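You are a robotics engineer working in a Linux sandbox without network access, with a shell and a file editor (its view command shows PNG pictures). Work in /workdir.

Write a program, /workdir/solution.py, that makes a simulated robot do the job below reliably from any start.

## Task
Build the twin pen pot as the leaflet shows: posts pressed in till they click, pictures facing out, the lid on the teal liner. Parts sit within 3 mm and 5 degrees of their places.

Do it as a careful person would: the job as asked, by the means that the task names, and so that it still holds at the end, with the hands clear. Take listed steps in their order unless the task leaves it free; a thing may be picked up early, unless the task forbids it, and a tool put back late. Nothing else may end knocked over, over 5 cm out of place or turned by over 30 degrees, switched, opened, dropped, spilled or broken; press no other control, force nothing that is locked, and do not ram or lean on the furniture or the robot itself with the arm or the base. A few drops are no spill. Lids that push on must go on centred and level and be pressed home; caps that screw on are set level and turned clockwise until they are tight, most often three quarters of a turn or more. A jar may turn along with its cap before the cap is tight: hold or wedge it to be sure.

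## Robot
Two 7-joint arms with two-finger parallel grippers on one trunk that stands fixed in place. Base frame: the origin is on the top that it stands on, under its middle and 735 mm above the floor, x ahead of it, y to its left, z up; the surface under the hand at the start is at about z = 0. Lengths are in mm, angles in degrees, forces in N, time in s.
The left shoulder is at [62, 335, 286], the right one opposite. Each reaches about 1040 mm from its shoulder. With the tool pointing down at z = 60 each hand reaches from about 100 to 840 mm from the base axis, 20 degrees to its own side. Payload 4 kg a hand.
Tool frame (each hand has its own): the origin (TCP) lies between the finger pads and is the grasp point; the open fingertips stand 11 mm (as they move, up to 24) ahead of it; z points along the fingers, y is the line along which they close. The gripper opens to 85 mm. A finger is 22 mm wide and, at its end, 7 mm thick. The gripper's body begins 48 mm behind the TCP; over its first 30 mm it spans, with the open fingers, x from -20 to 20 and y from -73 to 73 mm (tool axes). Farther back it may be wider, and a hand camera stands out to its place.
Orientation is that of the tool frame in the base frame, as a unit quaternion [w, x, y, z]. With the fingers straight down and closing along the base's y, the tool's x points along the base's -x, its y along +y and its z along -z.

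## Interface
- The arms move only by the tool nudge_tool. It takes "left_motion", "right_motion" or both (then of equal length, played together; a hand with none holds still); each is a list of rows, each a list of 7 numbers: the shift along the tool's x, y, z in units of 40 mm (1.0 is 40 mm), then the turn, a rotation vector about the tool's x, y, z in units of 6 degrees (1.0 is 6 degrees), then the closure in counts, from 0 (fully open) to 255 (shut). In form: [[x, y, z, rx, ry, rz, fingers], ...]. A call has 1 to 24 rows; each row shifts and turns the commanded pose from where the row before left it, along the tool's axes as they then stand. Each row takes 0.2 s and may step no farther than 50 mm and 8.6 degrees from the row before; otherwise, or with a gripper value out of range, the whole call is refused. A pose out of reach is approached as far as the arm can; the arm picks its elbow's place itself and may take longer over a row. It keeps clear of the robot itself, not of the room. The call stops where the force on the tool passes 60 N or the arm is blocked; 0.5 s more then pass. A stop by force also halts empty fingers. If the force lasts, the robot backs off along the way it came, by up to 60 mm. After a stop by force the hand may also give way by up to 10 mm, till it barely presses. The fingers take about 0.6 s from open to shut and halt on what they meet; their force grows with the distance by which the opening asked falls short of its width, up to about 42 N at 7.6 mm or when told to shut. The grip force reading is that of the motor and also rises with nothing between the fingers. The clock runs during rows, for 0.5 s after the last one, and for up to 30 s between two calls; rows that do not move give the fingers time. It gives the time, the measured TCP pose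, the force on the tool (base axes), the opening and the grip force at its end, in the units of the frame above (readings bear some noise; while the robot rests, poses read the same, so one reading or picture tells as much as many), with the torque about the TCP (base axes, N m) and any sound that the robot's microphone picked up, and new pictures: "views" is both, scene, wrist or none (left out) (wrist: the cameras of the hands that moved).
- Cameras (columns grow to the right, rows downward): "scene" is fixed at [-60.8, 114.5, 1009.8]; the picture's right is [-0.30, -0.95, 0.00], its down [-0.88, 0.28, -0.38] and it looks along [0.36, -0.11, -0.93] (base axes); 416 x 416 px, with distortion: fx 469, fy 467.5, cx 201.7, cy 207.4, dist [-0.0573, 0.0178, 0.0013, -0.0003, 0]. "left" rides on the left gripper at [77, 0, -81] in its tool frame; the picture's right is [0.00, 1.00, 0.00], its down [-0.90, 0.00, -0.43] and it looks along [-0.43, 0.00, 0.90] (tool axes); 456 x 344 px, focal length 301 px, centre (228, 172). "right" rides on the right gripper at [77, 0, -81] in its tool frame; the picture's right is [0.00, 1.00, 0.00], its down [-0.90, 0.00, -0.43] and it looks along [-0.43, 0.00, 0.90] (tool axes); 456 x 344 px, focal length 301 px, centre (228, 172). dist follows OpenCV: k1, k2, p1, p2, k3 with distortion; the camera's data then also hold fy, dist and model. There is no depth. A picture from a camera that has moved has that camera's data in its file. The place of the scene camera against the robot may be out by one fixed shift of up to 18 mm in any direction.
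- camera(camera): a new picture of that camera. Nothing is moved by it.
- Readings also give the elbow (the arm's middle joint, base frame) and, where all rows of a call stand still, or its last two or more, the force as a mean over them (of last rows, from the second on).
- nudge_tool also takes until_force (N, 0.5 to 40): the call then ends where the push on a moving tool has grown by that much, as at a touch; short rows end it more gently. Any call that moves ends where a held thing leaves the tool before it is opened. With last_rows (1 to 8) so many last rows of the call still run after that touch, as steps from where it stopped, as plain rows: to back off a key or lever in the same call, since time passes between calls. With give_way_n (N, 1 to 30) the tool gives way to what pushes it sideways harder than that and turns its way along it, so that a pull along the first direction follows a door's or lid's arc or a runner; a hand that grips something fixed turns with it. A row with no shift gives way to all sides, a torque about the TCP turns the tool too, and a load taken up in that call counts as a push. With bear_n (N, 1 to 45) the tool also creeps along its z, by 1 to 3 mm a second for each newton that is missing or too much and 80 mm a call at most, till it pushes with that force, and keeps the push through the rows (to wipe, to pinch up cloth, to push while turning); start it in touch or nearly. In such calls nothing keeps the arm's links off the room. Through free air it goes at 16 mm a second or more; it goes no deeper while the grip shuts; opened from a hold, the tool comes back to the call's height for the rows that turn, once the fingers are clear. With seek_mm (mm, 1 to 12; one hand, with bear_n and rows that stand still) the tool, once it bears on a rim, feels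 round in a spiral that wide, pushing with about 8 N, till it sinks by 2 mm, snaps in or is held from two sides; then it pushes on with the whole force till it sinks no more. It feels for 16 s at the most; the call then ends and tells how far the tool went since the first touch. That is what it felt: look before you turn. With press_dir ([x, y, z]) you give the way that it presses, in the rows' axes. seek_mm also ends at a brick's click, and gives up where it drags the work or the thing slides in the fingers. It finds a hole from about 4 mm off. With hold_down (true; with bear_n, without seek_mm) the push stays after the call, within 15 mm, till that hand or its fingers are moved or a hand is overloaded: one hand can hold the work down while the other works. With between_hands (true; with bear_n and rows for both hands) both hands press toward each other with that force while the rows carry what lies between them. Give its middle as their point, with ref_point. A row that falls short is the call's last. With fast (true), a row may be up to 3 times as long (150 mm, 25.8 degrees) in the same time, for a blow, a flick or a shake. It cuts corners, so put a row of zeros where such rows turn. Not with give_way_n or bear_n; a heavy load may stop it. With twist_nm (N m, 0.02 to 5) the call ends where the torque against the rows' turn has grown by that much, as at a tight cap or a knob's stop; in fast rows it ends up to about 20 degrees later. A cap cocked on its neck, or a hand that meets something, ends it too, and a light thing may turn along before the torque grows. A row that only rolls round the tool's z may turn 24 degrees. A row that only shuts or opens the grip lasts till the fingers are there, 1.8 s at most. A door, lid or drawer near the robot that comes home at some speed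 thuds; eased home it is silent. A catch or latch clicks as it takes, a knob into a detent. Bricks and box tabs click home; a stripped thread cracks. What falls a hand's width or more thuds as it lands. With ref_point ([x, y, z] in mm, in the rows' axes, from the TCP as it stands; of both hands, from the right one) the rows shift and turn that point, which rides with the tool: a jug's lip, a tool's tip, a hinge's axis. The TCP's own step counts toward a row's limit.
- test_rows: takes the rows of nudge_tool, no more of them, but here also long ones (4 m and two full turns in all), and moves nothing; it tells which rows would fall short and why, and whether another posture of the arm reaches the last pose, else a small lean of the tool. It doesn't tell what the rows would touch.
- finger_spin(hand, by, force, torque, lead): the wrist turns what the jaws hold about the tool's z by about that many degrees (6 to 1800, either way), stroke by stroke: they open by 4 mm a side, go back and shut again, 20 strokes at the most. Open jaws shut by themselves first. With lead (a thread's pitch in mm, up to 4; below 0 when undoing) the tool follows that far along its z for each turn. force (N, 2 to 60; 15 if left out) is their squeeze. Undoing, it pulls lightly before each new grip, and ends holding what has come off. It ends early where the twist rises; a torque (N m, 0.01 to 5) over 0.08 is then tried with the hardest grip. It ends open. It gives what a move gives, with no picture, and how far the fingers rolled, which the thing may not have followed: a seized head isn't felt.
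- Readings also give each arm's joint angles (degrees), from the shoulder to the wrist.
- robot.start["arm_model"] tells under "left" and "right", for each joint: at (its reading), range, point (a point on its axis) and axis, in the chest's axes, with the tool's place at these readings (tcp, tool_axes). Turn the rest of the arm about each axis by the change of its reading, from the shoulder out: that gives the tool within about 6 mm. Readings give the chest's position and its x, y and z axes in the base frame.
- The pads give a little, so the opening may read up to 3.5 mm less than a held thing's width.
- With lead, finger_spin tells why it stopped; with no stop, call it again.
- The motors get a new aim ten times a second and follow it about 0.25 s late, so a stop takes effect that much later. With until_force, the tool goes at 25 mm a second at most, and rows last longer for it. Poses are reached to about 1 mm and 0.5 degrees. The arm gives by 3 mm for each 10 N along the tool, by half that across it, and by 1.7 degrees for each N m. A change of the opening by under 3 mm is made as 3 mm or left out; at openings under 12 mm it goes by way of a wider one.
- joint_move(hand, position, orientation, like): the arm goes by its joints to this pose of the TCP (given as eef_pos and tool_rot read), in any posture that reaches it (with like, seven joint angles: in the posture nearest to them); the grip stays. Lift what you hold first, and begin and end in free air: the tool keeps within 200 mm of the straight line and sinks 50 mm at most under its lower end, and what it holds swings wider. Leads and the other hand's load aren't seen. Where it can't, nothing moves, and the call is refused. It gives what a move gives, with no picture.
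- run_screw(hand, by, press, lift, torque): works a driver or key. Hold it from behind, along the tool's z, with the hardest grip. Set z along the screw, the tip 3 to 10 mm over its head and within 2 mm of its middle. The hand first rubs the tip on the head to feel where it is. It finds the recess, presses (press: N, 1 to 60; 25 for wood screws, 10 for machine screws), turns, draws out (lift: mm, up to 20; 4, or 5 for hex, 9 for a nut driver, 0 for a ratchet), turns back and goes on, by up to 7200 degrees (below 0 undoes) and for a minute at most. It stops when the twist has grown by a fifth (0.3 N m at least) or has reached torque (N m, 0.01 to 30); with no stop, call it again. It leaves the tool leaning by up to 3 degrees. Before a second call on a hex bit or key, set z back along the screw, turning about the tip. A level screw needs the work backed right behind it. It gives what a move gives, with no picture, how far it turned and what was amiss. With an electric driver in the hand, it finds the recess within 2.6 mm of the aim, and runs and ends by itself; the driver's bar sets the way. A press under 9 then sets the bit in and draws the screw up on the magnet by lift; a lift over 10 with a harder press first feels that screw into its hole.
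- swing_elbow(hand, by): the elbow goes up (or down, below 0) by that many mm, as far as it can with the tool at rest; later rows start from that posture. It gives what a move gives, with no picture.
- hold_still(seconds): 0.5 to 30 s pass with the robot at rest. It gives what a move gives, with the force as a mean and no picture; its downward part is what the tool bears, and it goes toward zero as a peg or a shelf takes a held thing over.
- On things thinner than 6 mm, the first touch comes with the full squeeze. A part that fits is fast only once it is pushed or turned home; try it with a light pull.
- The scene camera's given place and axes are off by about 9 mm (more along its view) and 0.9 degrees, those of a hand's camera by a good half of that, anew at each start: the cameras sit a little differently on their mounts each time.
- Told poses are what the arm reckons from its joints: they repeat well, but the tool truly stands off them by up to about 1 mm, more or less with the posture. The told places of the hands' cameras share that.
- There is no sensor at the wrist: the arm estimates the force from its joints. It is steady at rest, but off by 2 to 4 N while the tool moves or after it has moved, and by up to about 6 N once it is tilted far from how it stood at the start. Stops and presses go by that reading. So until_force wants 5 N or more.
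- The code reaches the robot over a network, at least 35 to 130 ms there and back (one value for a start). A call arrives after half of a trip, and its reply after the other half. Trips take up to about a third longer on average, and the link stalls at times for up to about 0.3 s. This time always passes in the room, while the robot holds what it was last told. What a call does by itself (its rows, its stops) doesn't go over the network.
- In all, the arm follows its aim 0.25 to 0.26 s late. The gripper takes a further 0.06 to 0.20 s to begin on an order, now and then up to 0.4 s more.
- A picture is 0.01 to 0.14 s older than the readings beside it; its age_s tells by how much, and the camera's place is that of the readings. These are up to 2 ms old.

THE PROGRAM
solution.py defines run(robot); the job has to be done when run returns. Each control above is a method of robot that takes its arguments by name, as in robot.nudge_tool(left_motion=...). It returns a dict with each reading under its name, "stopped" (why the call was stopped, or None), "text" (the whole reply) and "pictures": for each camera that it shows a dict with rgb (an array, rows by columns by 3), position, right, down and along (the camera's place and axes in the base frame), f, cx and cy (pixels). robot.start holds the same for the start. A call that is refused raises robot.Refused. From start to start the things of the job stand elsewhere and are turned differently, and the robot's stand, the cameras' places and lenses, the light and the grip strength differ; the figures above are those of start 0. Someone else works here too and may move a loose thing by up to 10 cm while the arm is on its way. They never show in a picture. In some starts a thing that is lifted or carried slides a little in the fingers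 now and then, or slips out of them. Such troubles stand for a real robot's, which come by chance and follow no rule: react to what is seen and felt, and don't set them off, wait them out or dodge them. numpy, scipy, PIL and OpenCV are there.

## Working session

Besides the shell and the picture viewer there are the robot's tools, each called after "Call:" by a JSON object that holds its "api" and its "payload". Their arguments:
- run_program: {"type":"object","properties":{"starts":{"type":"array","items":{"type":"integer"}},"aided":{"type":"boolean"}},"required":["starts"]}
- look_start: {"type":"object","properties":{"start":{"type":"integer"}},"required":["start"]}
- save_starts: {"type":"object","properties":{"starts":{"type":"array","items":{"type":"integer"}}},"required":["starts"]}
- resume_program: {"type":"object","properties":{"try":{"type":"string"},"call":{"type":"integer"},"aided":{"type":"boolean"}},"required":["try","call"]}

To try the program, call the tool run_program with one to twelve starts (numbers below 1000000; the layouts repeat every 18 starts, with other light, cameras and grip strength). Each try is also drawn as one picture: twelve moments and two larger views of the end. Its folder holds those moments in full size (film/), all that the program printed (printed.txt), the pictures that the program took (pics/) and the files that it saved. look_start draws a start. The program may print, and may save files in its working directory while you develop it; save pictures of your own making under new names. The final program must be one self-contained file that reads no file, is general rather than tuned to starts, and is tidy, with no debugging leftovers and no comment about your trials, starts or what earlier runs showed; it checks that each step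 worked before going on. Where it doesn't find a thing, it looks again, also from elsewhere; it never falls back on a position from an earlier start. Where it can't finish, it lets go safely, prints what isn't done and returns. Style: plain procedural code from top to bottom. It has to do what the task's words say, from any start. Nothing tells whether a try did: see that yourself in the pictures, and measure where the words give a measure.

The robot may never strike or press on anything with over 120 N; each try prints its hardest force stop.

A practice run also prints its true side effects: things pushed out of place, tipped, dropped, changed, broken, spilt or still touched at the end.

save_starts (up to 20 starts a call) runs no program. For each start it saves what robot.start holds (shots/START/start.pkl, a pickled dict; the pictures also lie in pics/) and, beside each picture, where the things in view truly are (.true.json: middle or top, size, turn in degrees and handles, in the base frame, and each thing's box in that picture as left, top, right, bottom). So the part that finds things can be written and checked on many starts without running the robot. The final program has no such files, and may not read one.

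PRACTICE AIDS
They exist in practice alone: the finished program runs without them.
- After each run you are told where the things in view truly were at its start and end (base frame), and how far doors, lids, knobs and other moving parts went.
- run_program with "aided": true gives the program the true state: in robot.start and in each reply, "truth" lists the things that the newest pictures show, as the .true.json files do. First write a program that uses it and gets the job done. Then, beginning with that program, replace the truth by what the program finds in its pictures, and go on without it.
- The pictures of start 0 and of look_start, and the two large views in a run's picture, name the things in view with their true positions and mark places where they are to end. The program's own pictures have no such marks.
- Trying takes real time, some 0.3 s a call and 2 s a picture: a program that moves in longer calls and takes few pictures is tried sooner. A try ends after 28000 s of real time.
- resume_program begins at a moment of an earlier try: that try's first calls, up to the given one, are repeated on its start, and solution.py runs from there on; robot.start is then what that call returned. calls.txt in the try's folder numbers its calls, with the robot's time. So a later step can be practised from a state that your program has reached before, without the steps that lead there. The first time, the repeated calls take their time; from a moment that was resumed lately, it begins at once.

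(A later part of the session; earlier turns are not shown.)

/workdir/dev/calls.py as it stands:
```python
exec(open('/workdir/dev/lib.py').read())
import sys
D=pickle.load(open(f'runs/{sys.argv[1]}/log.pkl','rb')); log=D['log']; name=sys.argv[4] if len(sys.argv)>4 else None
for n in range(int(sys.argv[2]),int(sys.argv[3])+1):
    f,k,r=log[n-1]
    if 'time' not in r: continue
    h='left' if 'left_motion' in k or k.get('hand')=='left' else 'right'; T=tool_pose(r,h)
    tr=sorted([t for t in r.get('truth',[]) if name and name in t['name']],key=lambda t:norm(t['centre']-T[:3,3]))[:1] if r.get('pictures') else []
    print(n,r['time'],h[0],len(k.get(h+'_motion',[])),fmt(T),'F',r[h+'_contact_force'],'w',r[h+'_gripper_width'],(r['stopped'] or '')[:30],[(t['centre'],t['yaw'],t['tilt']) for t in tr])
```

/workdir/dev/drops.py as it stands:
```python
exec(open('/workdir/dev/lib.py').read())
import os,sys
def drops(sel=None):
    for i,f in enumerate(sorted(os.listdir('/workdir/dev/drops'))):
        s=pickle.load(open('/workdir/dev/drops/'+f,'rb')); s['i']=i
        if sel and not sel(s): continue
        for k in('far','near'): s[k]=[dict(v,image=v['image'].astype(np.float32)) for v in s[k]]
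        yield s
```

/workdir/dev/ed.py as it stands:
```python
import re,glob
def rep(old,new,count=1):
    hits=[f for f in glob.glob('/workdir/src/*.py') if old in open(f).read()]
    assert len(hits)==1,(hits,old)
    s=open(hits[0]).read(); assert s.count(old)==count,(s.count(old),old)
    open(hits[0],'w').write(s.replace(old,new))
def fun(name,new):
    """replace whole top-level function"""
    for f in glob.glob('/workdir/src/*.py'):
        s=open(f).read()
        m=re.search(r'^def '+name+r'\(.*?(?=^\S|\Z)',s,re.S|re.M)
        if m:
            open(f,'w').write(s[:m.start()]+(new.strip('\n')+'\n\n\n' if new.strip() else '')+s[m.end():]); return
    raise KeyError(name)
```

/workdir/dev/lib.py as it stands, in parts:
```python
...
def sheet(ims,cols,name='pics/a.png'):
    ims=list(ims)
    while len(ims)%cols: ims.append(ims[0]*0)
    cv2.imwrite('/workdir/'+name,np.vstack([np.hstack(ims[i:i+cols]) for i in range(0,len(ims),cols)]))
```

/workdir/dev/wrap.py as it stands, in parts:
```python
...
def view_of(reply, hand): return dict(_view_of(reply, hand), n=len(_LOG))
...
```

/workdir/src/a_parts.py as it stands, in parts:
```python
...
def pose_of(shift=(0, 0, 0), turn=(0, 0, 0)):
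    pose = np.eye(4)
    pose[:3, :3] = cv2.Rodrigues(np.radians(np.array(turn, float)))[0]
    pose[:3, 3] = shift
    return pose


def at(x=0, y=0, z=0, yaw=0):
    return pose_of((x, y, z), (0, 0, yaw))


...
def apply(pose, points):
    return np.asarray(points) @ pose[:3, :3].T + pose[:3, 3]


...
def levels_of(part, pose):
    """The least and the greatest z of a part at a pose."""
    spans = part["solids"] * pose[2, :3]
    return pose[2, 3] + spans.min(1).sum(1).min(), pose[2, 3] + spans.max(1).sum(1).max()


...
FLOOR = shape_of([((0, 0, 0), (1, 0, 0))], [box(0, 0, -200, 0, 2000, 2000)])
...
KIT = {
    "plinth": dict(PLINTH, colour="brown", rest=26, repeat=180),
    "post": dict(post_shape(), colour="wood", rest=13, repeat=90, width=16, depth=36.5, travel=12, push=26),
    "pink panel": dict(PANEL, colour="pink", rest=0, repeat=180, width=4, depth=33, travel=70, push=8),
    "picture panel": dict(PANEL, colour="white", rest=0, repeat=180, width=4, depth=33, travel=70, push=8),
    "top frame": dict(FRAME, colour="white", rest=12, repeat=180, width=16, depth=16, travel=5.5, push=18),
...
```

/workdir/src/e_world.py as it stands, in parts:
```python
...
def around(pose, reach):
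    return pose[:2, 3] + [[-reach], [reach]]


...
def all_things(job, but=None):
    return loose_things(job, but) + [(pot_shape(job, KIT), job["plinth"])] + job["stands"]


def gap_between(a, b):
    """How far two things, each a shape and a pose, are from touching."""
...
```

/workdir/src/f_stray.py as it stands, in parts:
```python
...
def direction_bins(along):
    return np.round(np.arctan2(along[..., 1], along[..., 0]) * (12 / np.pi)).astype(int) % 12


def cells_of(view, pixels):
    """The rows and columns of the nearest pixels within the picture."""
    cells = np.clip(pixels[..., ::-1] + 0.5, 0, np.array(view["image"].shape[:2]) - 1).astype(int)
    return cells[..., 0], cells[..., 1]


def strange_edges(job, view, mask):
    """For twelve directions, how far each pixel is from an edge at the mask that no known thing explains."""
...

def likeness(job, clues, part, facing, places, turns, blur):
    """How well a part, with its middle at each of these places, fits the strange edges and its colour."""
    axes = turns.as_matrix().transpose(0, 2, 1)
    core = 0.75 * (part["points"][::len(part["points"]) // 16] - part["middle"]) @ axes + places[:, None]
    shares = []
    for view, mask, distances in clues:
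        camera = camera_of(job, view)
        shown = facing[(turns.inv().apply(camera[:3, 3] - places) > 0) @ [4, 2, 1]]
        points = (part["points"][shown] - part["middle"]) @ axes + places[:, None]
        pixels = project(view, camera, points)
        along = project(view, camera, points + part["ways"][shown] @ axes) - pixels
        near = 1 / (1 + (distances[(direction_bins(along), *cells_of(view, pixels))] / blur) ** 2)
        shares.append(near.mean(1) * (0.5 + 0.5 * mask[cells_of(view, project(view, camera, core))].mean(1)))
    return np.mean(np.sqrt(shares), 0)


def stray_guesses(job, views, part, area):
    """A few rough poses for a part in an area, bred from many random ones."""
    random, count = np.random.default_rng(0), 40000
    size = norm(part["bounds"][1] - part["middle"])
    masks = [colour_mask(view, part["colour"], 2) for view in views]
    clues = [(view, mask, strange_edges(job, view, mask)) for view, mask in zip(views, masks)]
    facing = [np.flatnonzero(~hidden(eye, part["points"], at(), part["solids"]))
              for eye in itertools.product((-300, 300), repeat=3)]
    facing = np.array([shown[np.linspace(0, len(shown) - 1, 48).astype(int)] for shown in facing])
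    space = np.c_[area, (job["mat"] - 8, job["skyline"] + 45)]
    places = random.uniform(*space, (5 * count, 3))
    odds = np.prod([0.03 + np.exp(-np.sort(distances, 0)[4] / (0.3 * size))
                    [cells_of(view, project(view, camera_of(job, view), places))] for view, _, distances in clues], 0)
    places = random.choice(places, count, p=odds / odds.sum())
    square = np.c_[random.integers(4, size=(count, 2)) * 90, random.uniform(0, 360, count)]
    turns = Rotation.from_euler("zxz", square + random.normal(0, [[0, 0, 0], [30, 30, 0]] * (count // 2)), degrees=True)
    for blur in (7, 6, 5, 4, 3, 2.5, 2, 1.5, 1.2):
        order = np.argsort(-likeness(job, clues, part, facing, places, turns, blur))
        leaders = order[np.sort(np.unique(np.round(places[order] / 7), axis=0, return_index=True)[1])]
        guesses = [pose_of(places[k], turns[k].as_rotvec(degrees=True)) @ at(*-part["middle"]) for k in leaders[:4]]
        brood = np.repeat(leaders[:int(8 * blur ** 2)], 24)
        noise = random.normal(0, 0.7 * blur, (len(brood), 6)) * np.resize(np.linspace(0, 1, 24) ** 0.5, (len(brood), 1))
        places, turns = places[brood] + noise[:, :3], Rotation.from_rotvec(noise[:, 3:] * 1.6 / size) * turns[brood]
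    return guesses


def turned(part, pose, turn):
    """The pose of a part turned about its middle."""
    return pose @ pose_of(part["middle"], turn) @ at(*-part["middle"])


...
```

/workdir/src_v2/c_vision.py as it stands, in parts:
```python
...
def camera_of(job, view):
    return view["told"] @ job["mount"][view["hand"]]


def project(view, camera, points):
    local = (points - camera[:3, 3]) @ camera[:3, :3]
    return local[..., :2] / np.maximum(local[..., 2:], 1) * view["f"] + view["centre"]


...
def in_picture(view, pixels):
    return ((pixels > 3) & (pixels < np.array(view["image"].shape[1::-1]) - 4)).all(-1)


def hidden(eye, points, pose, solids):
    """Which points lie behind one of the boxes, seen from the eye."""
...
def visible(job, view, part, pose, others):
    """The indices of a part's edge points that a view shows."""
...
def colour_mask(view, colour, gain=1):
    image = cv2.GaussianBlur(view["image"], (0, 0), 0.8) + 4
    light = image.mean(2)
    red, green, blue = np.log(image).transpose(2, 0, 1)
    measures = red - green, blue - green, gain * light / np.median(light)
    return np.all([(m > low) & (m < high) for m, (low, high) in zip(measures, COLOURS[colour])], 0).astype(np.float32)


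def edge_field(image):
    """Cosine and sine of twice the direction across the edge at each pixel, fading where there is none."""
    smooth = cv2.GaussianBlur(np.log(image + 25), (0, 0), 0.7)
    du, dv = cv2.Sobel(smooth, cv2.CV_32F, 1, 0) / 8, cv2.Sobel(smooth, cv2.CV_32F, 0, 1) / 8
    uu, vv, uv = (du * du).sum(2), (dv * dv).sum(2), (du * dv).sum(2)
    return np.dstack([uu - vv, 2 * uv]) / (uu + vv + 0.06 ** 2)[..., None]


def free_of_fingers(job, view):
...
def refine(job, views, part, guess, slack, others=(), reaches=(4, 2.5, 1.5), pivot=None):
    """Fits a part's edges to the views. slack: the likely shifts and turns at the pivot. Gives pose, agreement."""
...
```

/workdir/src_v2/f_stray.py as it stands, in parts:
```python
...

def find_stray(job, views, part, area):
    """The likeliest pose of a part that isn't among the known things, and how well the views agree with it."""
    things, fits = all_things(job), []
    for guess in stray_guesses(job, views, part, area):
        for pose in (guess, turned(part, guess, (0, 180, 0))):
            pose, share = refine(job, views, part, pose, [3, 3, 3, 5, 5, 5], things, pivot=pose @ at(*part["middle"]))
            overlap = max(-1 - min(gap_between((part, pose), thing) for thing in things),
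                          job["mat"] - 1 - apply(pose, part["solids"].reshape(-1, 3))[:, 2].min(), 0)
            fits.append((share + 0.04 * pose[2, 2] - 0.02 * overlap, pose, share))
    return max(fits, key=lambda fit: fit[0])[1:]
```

```bash
cd /workdir && grep -v "refine\|short_of" runs/014_start0/printed.txt | cut -c1-190 | tail -12 | head -9;  grep -v "refine\|short_of" runs/014_start5/printed.txt | cut -c1-190 | tail -12 | head -10; grep -v "refine\|short_of" runs/014_start3/printed.txt | cut -c1-190 | sed -n 15,24p; grep -h "find_stray" runs/014_start*/printed.txt | awk '{print $NF}' | sed 's/.*,//' | tr '\n' ' '; python3 dev/calls.py 014_start5 56 66 post
```

```text
 #199 find_stray (v195,v196,v197,v198,v199) -> ([48.61 9.66 7.11|-19.2 4.3 -77.1],0.53)
 #210 find_stray (v200,v202,v204,v207,v210) -> ([51.96 13.58 3.77|-15.4 7.8 -74.2],0.60)
 #214 find_stray (v211,v212,v213,v214) -> ([279.08 130.51 36.07|-0.4 -0.6 94.5],0.42)
 #218 find_stray (v215,v216,v217,v218) -> ([275.86 129.21 34.84|-1.2 -0.2 86.1],0.57)
 #223 find_stray (v219,v220,v221,v222,v223) -> ([204.69 159.69 6.94|-106.6 3.8 -91.1],0.79)
 #223 picture_forward (v219,v220,v221,v222,v223) [204.69 159.69 6.94|-106.6 3.8 -91.1] -> [204.69 159.69 6.94|-106.6 3.8 -91.1]
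#223 locate picture panel [-32.00 32.00 0.00|0.0 0.0 90.0] [354.48746416 -27.64314678 145.43502402] -> None
 #223 plan_grasp -> None
 #223 plan_any_grasp -> None
 #268 find_stray (v265,v266,v267,v268) -> ([550.58 -105.38 43.52|90.9 57.6 178.4],0.71)
 #268 picture_forward (v265,v266,v267,v268) [550.58 -105.38 43.52|90.9 57.6 178.4] -> [550.58 -105.38 43.52|-90.9 -57.6 -1.6]
#268 locate picture panel [-32.00 32.00 0.00|0.0 0.0 90.0] [357.52057635 -27.88181302 146.1889206 ] -> None
 #268 plan_grasp -> None
 #268 plan_any_grasp -> <picture panel left G[1.13 34.50 -5.80|-90.0 -15.0 180.0] tool[548.96 -70.74 48.25|179.3 -42.6 -2.0]>
 #270 sight v270 picture panel -> [549.56 -104.90 43.71|-90.9 -57.5 -1.8]
 #270 plan_grasp -> None
 #270 plan_any_grasp -> <picture panel left G[1.13 34.50 -5.80|-90.0 -15.0 180.0] tool[548.04 -70.25 48.44|179.3 -42.5 -2.1]>
 #275 close_on -> False
#275 take picture panel -> None
== call 36 t 178.4 post [32.00 -64.00 0.00|0.0 0.0 0.0]
  #36 plan_grasp -> None
  #36 plan_any_grasp -> <post right G[-35.00 0.00 -26.92|-90.0 0.0 -90.0] tool[371.38 -69.55 44.11|-179.7 0.0 114.6]>
  #38 sight v38 post -> [356.79 -37.80 17.29|-89.9 -0.3 -155.5]
  #38 plan_grasp -> None
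  #38 plan_any_grasp -> <post right G[-35.00 0.00 -26.92|-90.0 0.0 -90.0] tool[371.40 -69.58 44.24|-179.7 0.1 114.5]>
  #43 close_on -> False
 #43 take post -> None
  #49 find_stray (v45,v46,v47,v48,v49) -> ([452.30 -40.05 17.00|-49.8 89.2 -108.3],0.88)
  #53 find_stray (v50,v51,v52,v53) -> ([451.94 -39.64 17.15|-89.9 -0.8 -148.3],0.88)
0.94) 0.95) 0.92) 0.93) 0.92) 0.96) 0.42) 0.30) 0.53) 0.60) 0.42) 0.57) 0.79) 0.83) 0.80) 0.81) 0.81) 0.86) 0.83) 0.85) 0.82) 0.87) 0.81) 0.85) 0.79) 0.83) 0.82) 0.92) 0.95) 0.65) 0.67) 0.99) 0.96) 0.87) 0.92) 0.88) 0.88) 0.91) 0.88) 0.89) 0.90) 0.84) 0.89) 0.87) 0.95) 0.89) 0.93) 0.90) 0.92) 0.89) 0.95) 0.69) 0.71) 0.89) 0.94) 0.88) 0.94) 0.88) 0.95) 0.90) 0.93) 0.90) 0.94) 0.93) 0.94) 0.93) 0.90) 56 228.9 r 2 [390.80 -117.50 256.50 | -134.3 -0.8 0.3] F [1.1, 0.2, -2.2] w 30.1  []
57 231.7 r 10 [390.80 -88.40 227.90 | -134.3 -0.6 0.4] F [1.1, 0.8, 0.5] w 30.1 stopped in row 10 (right hand) []
58 232.9 r 1 [390.80 -88.50 228.10 | -134.3 -0.6 0.4] F [1.6, 1.1, 0.9] w 27.3  []
59 234.5 r 5 [390.70 -121.10 260.00 | -134.3 -0.8 0.2] F [0.7, 0.2, -0.8] w 26.9  []
60 235.7 r 3 [389.90 -171.50 308.90 | -134.3 -0.8 0.2] F [0.8, 0.8, -1.2] w 26.9  []
61 238.3 r 10 [358.30 -540.90 291.00 | -180.0 0.0 0.5] F [1.1, 0.3, 0.3] w 26.9  []
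62 243.8 l 24 [354.80 -47.00 67.80 | -179.8 -0.8 0.8] F [1.2, -0.6, 2.2] w 16.1  []
63 247.7 l 20 [355.40 -47.80 43.50 | -179.9 -0.6 0.7] F [0.9, 0.0, 1.1] w 16.1 stopped in row 17 (left hand): []
64 248.7 l 2 [355.40 -47.50 44.40 | -179.9 -0.6 0.7] F [1.3, 0.0, 0.8] w 16.1  []
65 249.6 l 1 [355.40 -47.50 44.50 | -179.9 -0.6 0.7] F [1.2, 0.1, 1.0] w 28.0  []
66 251.0 l 4 [354.80 -47.50 90.20 | 180.0 -0.6 0.7] F [1.4, -0.2, -0.1] w 28.0  []
```

```bash
cd /workdir && python3 dev/calls.py 014_start3 37 44 post; cat > dev/mkloc.py <<'EOF'
"""adds the first far (and near) views of locate calls to dev/drops"""
exec(open('/workdir/dev/lib.py').read())
import sys,re
NAME={'post':'grooved post','top frame':'white top frame','lid':'liner lid'}
for run in sys.argv[1:]:
    D=pickle.load(open(f'runs/{run}/log.pkl','rb')); log=D['log']; seen=set()
    F=[[int(x) for x in re.findall(r'v(\d+)',l.split('->')[0])] for l in open(f'runs/{run}/printed.txt') if 'find_stray' in l]
    for name,n,st,a in D['calls']:
        if name!='locate' or (a[0] in seen and run.startswith('014')): continue
        kind,place,spot=a; part=KIT[kind]; seen.add(kind)
        G=[[view_of(log[k-1][2],list(log[k-1][2]['pictures'])[0]) for k in f] for f in [f for f in F if f[0]>n][:2]]
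        if len(G)<2: continue
        known=[apply(p,part['bounds'].mean(0)) for p in st['loose'][kind]+[st['plinth']@p for k,p in st['built'] if k==kind]]
        T=[t for k in [f for f in F if f[0]>n][0] for t in log[k-1][2].get('truth',[]) if t['name']==NAME.get(kind,kind) and all(norm(t['centre']-k)>5 for k in known)][:1]
        far,near=[[dict(v,image=v['image'].astype(np.uint8)) for v in g] for g in G]
        if not T or norm(project(near[0],camera_of(st,near[0]),np.array(T[0]['centre']))-near[0]['centre']-(0,-30))>25: near=[]
        pickle.dump(dict(run=run,n=n,st=st,kind=kind,spot=spot,far=far,near=near,T=T,place=place),open(f'dev/drops/{run}_{n:03d}.pkl','wb'))
        print(run,n,kind,len(far),len(near),[(t['centre'],t['yaw'],t['tilt']) for t in T])
EOF
python3 dev/mkloc.py $(ls runs | grep ^014); cat > /tmp/v.py <<'EOF'
exec(open('/workdir/dev/drops.py').read())
ims=[]
for s in drops(lambda s:s['run'] in ('014_start0','014_start5') and 'panel' in s['kind']):
  for v in s['far'][:3]:
    mask=colour_mask(v,'white',2); m=strange_edges(s['st'],v,mask)
    im=np.clip(v['image'][:,:,::-1]*1.,0,255).astype(np.uint8);  im[mask>0,2]=255; im[m.min(0)==0]=(0,255,0); ims.append(im)
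sheet(ims,3)
EOF
python3 /tmp/v.py
```

```text
37 189.1 r 24 [370.70 -68.40 143.00 | -179.7 0.0 114.7] F [-0.7, -0.8, 1.3] w 30.1  []
38 190.2 r 2 [370.70 -68.40 143.20 | -179.7 0.0 114.5] F [-0.7, -0.8, 1.2] w 30.1  [([369.0, -66.0, 17.0], 145.0, 90)]
39 193.8 r 4 [372.10 -69.80 89.50 | -179.7 -0.1 114.5] F [-1.0, -2.2, 0.3] w 30.1  []
40 196.7 r 11 [371.60 -69.40 44.30 | -179.7 -0.1 114.5] F [-0.8, -1.1, 0.5] w 30.1  []
41 197.7 r 1 [371.30 -69.70 44.50 | -179.7 -0.1 114.5] F [-1.3, -1.1, -0.4] w 0.0  []
42 198.9 r 1 [371.30 -69.80 44.50 | -179.7 -0.1 114.5] F [-1.3, -1.0, -0.5] w 28.0  []
43 200.3 r 4 [371.50 -69.70 89.80 | -179.7 0.0 114.5] F [0.5, -0.9, 0.2] w 28.0  []
44 201.6 r 3 [372.00 -69.60 130.60 | -179.7 0.0 114.5] F [-0.2, -0.8, -0.6] w 28.0  []
014_start0 25 post 5 4 [([375.0, -43.0, 17.0], 169.0, 90)]
014_start0 184 picture panel 5 0 [([358.0, -45.0, 11.0], -168.0, 90)]
014_start1 26 post 5 0 []
014_start2 25 post 5 4 [([370.0, -36.0, 17.0], 179.0, 90)]
014_start2 87 picture panel 5 0 [([367.0, -58.0, 11.0], 69.0, 90)]
014_start3 26 post 5 4 [([369.0, -66.0, 17.0], 145.0, 90)]
014_start3 149 picture panel 5 4 [([351.0, -47.0, 11.0], -134.0, 90)]
014_start5 25 post 5 4 [([378.0, -50.0, 17.0], 170.0, 90)]
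014_start5 259 picture panel 5 0 [([362.0, -49.0, 11.0], -175.0, 90)]
014_start6 26 post 5 4 [([375.0, -53.0, 17.0], 161.0, 90)]
014_start6 356 picture panel 5 4 [([360.0, -45.0, 11.0], 163.0, 90)]
```

View /workdir/pics/a.png

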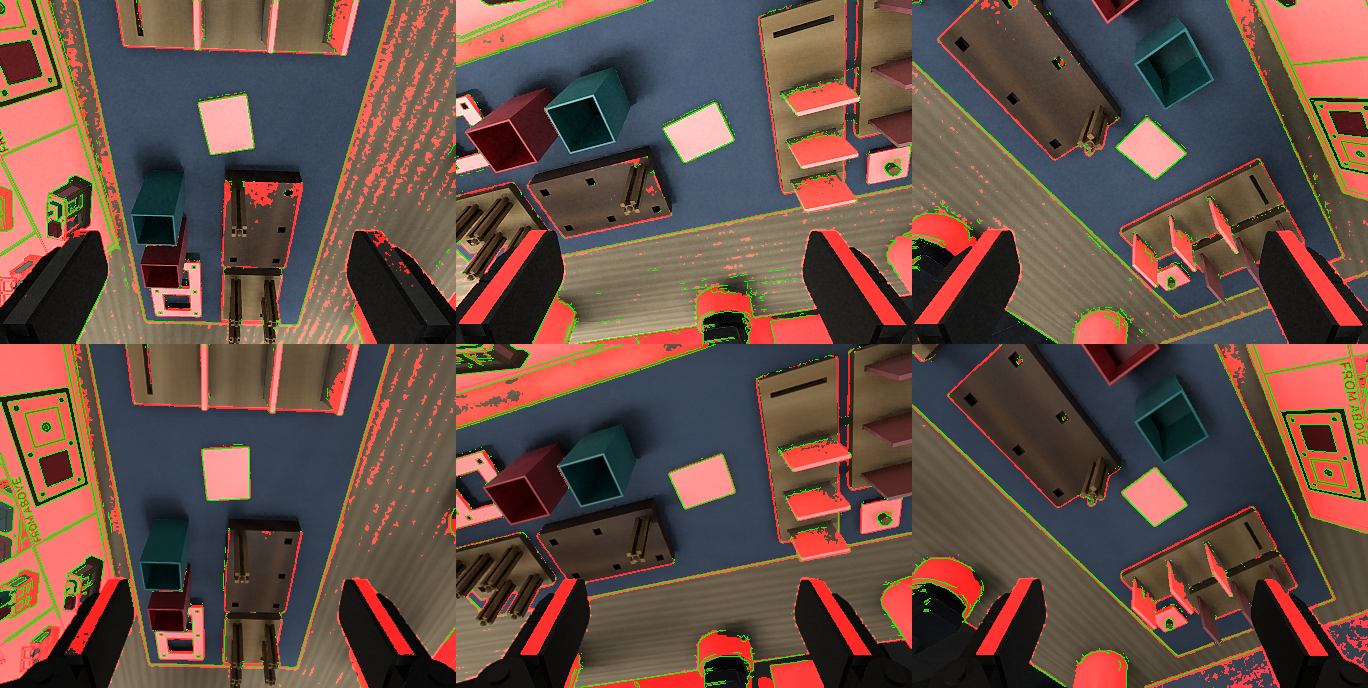

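```bash
cd /workdir
cat > /tmp/e.py <<'EOF'
exec(open('/workdir/dev/ed.py').read())
fun('strange_edges','''
def clues_of(job, view, colour):
    """Where a view has a colour, and for twelve directions how far it is to such an edge that nothing known explains."""
    camera, things = camera_of(job, view), all_things(job)
    mask = cv2.morphologyEx(colour_mask(view, colour, 2), cv2.MORPH_OPEN, np.ones((3, 3))) * free_of_fingers(job, view)
    smooth = cv2.GaussianBlur(np.log(view["image"] + 25), (0, 0), 0.8)
    edges = cv2.Canny(((smooth - 3.2) * 100).astype(np.uint8), 20, 45, L2gradient=True) * cv2.dilate(mask, np.ones((5, 5)))
    field = edge_field(view["image"])
    angle = np.arctan2(-field[..., 1], -field[..., 0])
    known = np.zeros((12, *edges.shape), np.uint8)
    for part, pose in things:
        keep = visible(job, view, part, pose, things)
        pixels = project(view, camera, apply(pose, part["points"][keep]))
        along = project(view, camera, apply(pose, (part["points"] + part["ways"])[keep])) - pixels
        known[(direction_bins(along), *cells_of(view, pixels))] = 1
    distances = []
    for k in range(12):
        explained = cv2.dilate(known[np.arange(k - 1, k + 2) % 12].max(0), np.ones((5, 5)))
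        strange = (edges > 0) & (np.cos(angle - k * np.pi / 6) > 0.8) & (explained == 0)
        distances.append(cv2.distanceTransform((~strange).astype(np.uint8), cv2.DIST_L2, 3))
    return dict(view, camera=camera, mask=mask, distances=np.array(distances))
''')
fun('likeness','''
def likeness(clues, part, places, turns, blur):
    """How well a part, with its middle at each of these places, fits the clues. Mere clutter counts for little."""
    facing = [np.flatnonzero(~hidden(eye, part["points"], at(), part["solids"]))
              for eye in itertools.product((-300, 300), repeat=3)]
    facing = np.array([shown[np.linspace(0, len(shown) - 1, 48).astype(int)] for shown in facing])
    spots, axes = part["points"] - part["middle"], turns.as_matrix().transpose(0, 2, 1)
    body = 0.87 * spots[::len(spots) // 16] @ axes + places[:, None]
    shares = []
    for clue in clues:
        camera = clue["camera"]
        shown = facing[(turns.inv().apply(camera[:3, 3] - places) > 0) @ [4, 2, 1]]
        points = spots[shown] @ axes + places[:, None]
        pixels = project(clue, camera, points)
        along = project(clue, camera, points + part["ways"][shown] @ axes) - pixels
        near = 1 / (1 + (clue["distances"] / blur) ** 2)
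        outline = (near - near.mean(0))[(direction_bins(along), *cells_of(clue, pixels))] * in_picture(clue, pixels)
        colour = clue["mask"][cells_of(clue, project(clue, camera, body))]
        shares.append(outline.mean(1).clip(0) * (1 + colour.mean(1)) / 2)
    return np.mean(np.sqrt(shares), 0)
''')
fun('stray_guesses','''
def stray_guesses(job, clues, part, area):
    """A few rough poses for a part in an area, bred from many random ones, as (likeness, pose)."""
    random, count = np.random.default_rng(0), 40000
    size = norm(part["bounds"][1] - part["middle"])
    places = random.uniform(*np.c_[area, (job["mat"] - 8, job["skyline"] + 45)], (8 * count, 3))
    odds = 1
    for clue in clues:
        busy = cv2.GaussianBlur(clue["mask"] * (clue["distances"].min(0) < 0.7 * size), (0, 0), 0.2 * size)
        odds = odds * busy[cells_of(clue, project(clue, clue["camera"], places))].clip(0.03, 0.5)
    places = random.choice(places, count, p=odds / odds.sum())
    square = np.c_[random.integers(4, size=(count, 2)) * 90, random.uniform(0, 360, count)]
    turns = Rotation.from_euler("zxz", square + random.normal(0, [[0, 0, 0], [30, 30, 0]] * (count // 2)), degrees=True)
    for blur in (7, 6, 5, 4, 3, 2.5, 2, 1.5, 1.2):
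        scores = likeness(clues, part, places, turns, blur)
        order = np.argsort(-scores)
        leaders = order[np.sort(np.unique(np.round(places[order] / (4 + blur)), axis=0, return_index=True)[1])]
        guesses = [(scores[k], pose_of(places[k], turns[k].as_rotvec(degrees=True)) @ at(*-part["middle"]))
                   for k in leaders[:4]]
        brood = np.repeat(leaders[:int(8 * blur ** 2)], 24)
        noise = random.normal(0, 0.7 * blur, (len(brood), 6)) * np.resize(np.linspace(0, 1, 24) ** 0.5, (len(brood), 1))
        places, turns = places[brood] + noise[:, :3], Rotation.from_rotvec(noise[:, 3:] * 1.6 / size) * turns[brood]
    return guesses
''')
fun('find_stray','''
def find_stray(job, views, part, area):
    """The likeliest pose of a part that isn't among the known things, and how sure that is, from 0 to 1."""
    things, fits = all_things(job), []
    for score, rough in stray_guesses(job, [clues_of(job, view, part["colour"]) for view in views], part, area):
        for guess in (rough, turned(part, rough, (0, 180, 0))):
            pose, share = refine(job, views, part, guess, [3, 3, 3, 5, 5, 5], things, pivot=guess @ at(*part["middle"]))
            gap = min([levels_of(part, pose)[0] - job["mat"]] + [gap_between((part, pose), thing) for thing in things])
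            fits.append((share + 0.04 * pose[2, 2] + 0.02 * min(gap + 1, 0), pose, (share, score)))
    return max(fits, key=lambda fit: fit[0])[1:]
''')
EOF
python3 /tmp/e.py
cat > dev/t_stray.py <<'EOF'
exec(open('/workdir/dev/drops.py').read())
out={}
for s in drops(lambda s:s['i']%2==int(sys.argv[1]) and s['i']>=int((sys.argv+[0])[2])):
    part=KIT[s['kind']]; t=time.time(); job=s['st']; job['stands']=job['stands'][:-1]+[(FLOOR,job['stands'][-1][1])]
    area=np.minimum(around(at(*s['spot']),220),(530,440))
    p,sh=find_stray(job,s['far'],part,area); t=time.time()-t
    T=s['T'][0] if s['T'] else dict(centre=np.zeros(3),tilt=0)
    d=lambda p:'tilt %3.0f/%3d err %5.1f'%(np.degrees(np.arccos(p[2,2])),T['tilt'],norm(apply(p,part['bounds'].mean(0))-T['centre']))
    msg='%2d %-6s %.0fs far %s '%(s['i'],s['kind'][:6],t,np.array(sh))+d(p)
    if s['near']:
        p,sh=find_stray(job,s['near'],part,around(at(*T['centre']),30)); msg+=' | near %s '%np.array(sh)+d(p)
        k=['post','picture panel','lid'][s['i']%3]
        if k!=s['kind']: msg+=' | no %s %s'%(k[:4],np.array(find_stray(job,s['far'],KIT[k],area)[1]))
    print(msg,flush=True); out[s['i']]=p
pickle.dump(out,open('/tmp/stray%s.pkl'%sys.argv[1],'wb'))
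EOF
export OMP_NUM_THREADS=1; (python3 dev/t_stray.py 0 > /tmp/o0 & python3 dev/t_stray.py 1 > /tmp/o1; wait); sort -n /tmp/o0 /tmp/o1
```

```text
 0 pictur 3s far [0.88 0.59] tilt  90/ 90 err   1.1 | near [0.93 0.64] tilt  90/ 90 err   1.5 | no post [0.38 0.41]
 1 teal l 4s far [0.74 0.54] tilt   0/  0 err   1.0 | near [0.88 0.64] tilt   0/  0 err   0.6 | no pict [0.42 0.41]
 2 top fr 4s far [0.96 0.62] tilt  11/ 11 err   1.5 | near [0.99 0.65] tilt  11/ 11 err   1.7 | no lid [0.88 0.54]
 3 pictur 3s far [0.63 0.43] tilt  85/ 90 err 177.4 | near [0.91 0.45] tilt  90/ 90 err   1.8 | no post [0.44 0.4 ]
 4 red li 4s far [0.96 0.45] tilt   0/  0 err   1.6 | near [0.97 0.46] tilt   0/  0 err   1.6 | no pict [0.67 0.49]
 5 post   4s far [0.57 0.5 ] tilt   1/  0 err   5.1 | near [0.93 0.52] tilt   0/  0 err   1.4 | no lid [0.59 0.45]
 6 lid    3s far [0.99 0.7 ] tilt   1/  0 err   1.2 | near [0.97 0.66] tilt   0/  0 err   1.2 | no post [0.4 0.4]
 7 teal l 3s far [0.85 0.58] tilt  90/ 90 err   1.5 | near [0.89 0.63] tilt  90/ 90 err   1.3 | no pict [0.56 0.48]
 8 pink p 3s far [0.94 0.56] tilt  90/ 90 err   0.8 | near [0.94 0.56] tilt  89/ 90 err   0.8 | no lid [0.98 0.68]
 9 pink p 3s far [0.91 0.74] tilt  85/ 84 err   0.5 | near [0.92 0.67] tilt  85/ 84 err   0.3 | no post [0.21 0.42]
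10 teal l 3s far [0.96 0.63] tilt  90/ 90 err   0.5 | near [0.89 0.68] tilt  90/ 90 err   0.8 | no pict [0.66 0.41]
11 top fr 4s far [0.98 0.6 ] tilt   0/  0 err   0.6 | near [0.98 0.68] tilt   0/  0 err   0.9 | no lid [0.8 0.6]
12 pictur 3s far [0.92 0.66] tilt  90/ 90 err   0.3 | near [0.91 0.6 ] tilt  90/ 90 err   0.3 | no post [0.36 0.49]
13 pictur 3s far [0.8  0.54] tilt  82/ 98 err   2.0 | near [0.83 0.6 ] tilt  81/ 98 err   1.4
14 top fr 4s far [0.91 0.63] tilt   0/  0 err   1.2 | near [0.95 0.61] tilt   0/  0 err   0.9 | no lid [0.95 0.57]
15 pictur 4s far [0.87 0.66] tilt  90/ 90 err   2.1 | near [0.93 0.61] tilt  88/ 90 err   1.6 | no post [0.44 0.32]
16 lid    3s far [0.96 0.65] tilt   1/  0 err   2.0 | near [0.93 0.7 ] tilt   0/  0 err   2.2 | no pict [0.97 0.54]
17 red li 4s far [0.89 0.56] tilt  89/ 90 err   1.6 | near [0.88 0.62] tilt  90/ 90 err   1.4 | no lid [0.87 0.55]
18 post   4s far [0.95 0.55] tilt   0/  0 err   1.6 | near [0.94 0.57] tilt   0/  0 err   1.4
19 pink p 3s far [0.93 0.49] tilt  23/ 23 err   1.2 | near [0.95 0.53] tilt  23/ 23 err   1.0 | no pict [0.57 0.4 ]
20 red li 4s far [0.96 0.62] tilt   0/  0 err   0.4 | near [0.99 0.6 ] tilt   0/  0 err   0.8 | no lid [0.71 0.49]
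21 teal l 4s far [0.95 0.56] tilt  90/ 90 err   1.1 | near [0.89 0.58] tilt  89/ 90 err   1.5 | no post [0.81 0.45]
22 top fr 3s far [0.85 0.6 ] tilt  11/169 err   2.8 | near [0.92 0.65] tilt  11/169 err   2.1 | no pict [0.67 0.55]
23 pink p 4s far [0.91 0.71] tilt  90/ 90 err   1.2 | near [0.93 0.71] tilt  90/ 90 err   0.7 | no lid [0.63 0.45]
24 top fr 4s far [0.93 0.47] tilt  51/ 51 err   2.5 | near [0.96 0.6 ] tilt  51/ 51 err   2.3 | no post [0.42 0.43]
25 pink p 3s far [0.93 0.62] tilt  90/  6 err 210.7 | near [0.96 0.49] tilt   7/  6 err   0.6 | no pict [0.67 0.54]
26 red li 4s far [0.82 0.55] tilt  91/ 90 err   2.0 | near [0.9  0.48] tilt  89/ 90 err   2.4 | no lid [0.65 0.54]
27 lid    3s far [0.98 0.71] tilt   2/  0 err   2.2 | near [0.96 0.73] tilt   1/  0 err   2.6 | no post [0.41 0.43]
28 post   4s far [0.93 0.63] tilt   0/  0 err 344.5
29 post   4s far [0.93 0.65] tilt 100/100 err   1.5 | near [0.96 0.66] tilt 100/100 err   1.3 | no lid [0.68 0.47]
30 red li 3s far [0.98 0.56] tilt  90/ 90 err   1.4 | near [0.91 0.65] tilt  91/ 90 err   1.0 | no post [0.92 0.62]
31 lid    3s far [0.98 0.64] tilt   1/  0 err   1.3 | near [0.97 0.74] tilt   1/  0 err   0.9 | no pict [0.82 0.41]
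32 teal l 3s far [0.92 0.57] tilt  81/ 78 err   1.2 | near [0.91 0.58] tilt  78/ 78 err   0.7 | no lid [0.99 0.6 ]
33 pictur 4s far [0.97 0.6 ] tilt  90/ 90 err   0.9 | near [0.94 0.68] tilt  90/ 90 err   0.6 | no post [0.25 0.42]
34 pictur 4s far [0.95 0.6 ] tilt  90/  9 err  87.2 | near [0.92 0.54] tilt   9/  9 err   1.0
35 red li 4s far [0.97 0.64] tilt  89/ 90 err   1.8 | near [0.87 0.6 ] tilt  89/ 90 err   1.4 | no lid [0.37 0.52]
36 lid    3s far [0.97 0.69] tilt   2/  0 err   2.0 | near [0.98 0.74] tilt   1/  0 err   1.4 | no post [0.35 0.52]
37 top fr 3s far [0.97 0.57] tilt  44/ 44 err   1.9 | near [0.99 0.6 ] tilt  44/ 44 err   1.5 | no pict [0.97 0.61]
38 post   4s far [0.94 0.61] tilt  90/ 90 err   1.1 | near [0.95 0.66] tilt  90/ 90 err   0.7 | no lid [0.71 0.52]
39 pictur 3s far [0.95 0.72] tilt  90/ 90 err   0.8
40 post   4s far [0.83 0.63] tilt  90/  0 err 378.3
41 post   4s far [0.92 0.63] tilt  90/ 90 err   0.8 | near [0.94 0.61] tilt  90/ 90 err   0.6 | no lid [0.52 0.44]
42 pictur 3s far [0.96 0.73] tilt  90/ 90 err   1.5
43 post   4s far [0.86 0.66] tilt  90/ 90 err   1.4 | near [0.91 0.66] tilt  90/ 90 err   1.1 | no pict [0.75 0.48]
44 pictur 3s far [0.89 0.77] tilt  90/ 90 err   0.8 | near [0.9  0.68] tilt  89/ 90 err   0.6 | no lid [0.72 0.62]
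45 post   4s far [0.85 0.63] tilt  90/ 90 err   1.6 | near [0.9  0.65] tilt  90/ 90 err   1.5
46 pictur 4s far [0.95 0.74] tilt  90/ 90 err   1.1
47 post   4s far [0.87 0.65] tilt  90/ 90 err   1.7 | near [0.95 0.67] tilt  90/ 90 err   0.9 | no lid [0.5  0.47]
48 pictur 4s far [0.93 0.73] tilt  91/ 90 err   1.6 | near [0.91 0.73] tilt  90/ 90 err   1.3 | no post [0.46 0.3 ]
```

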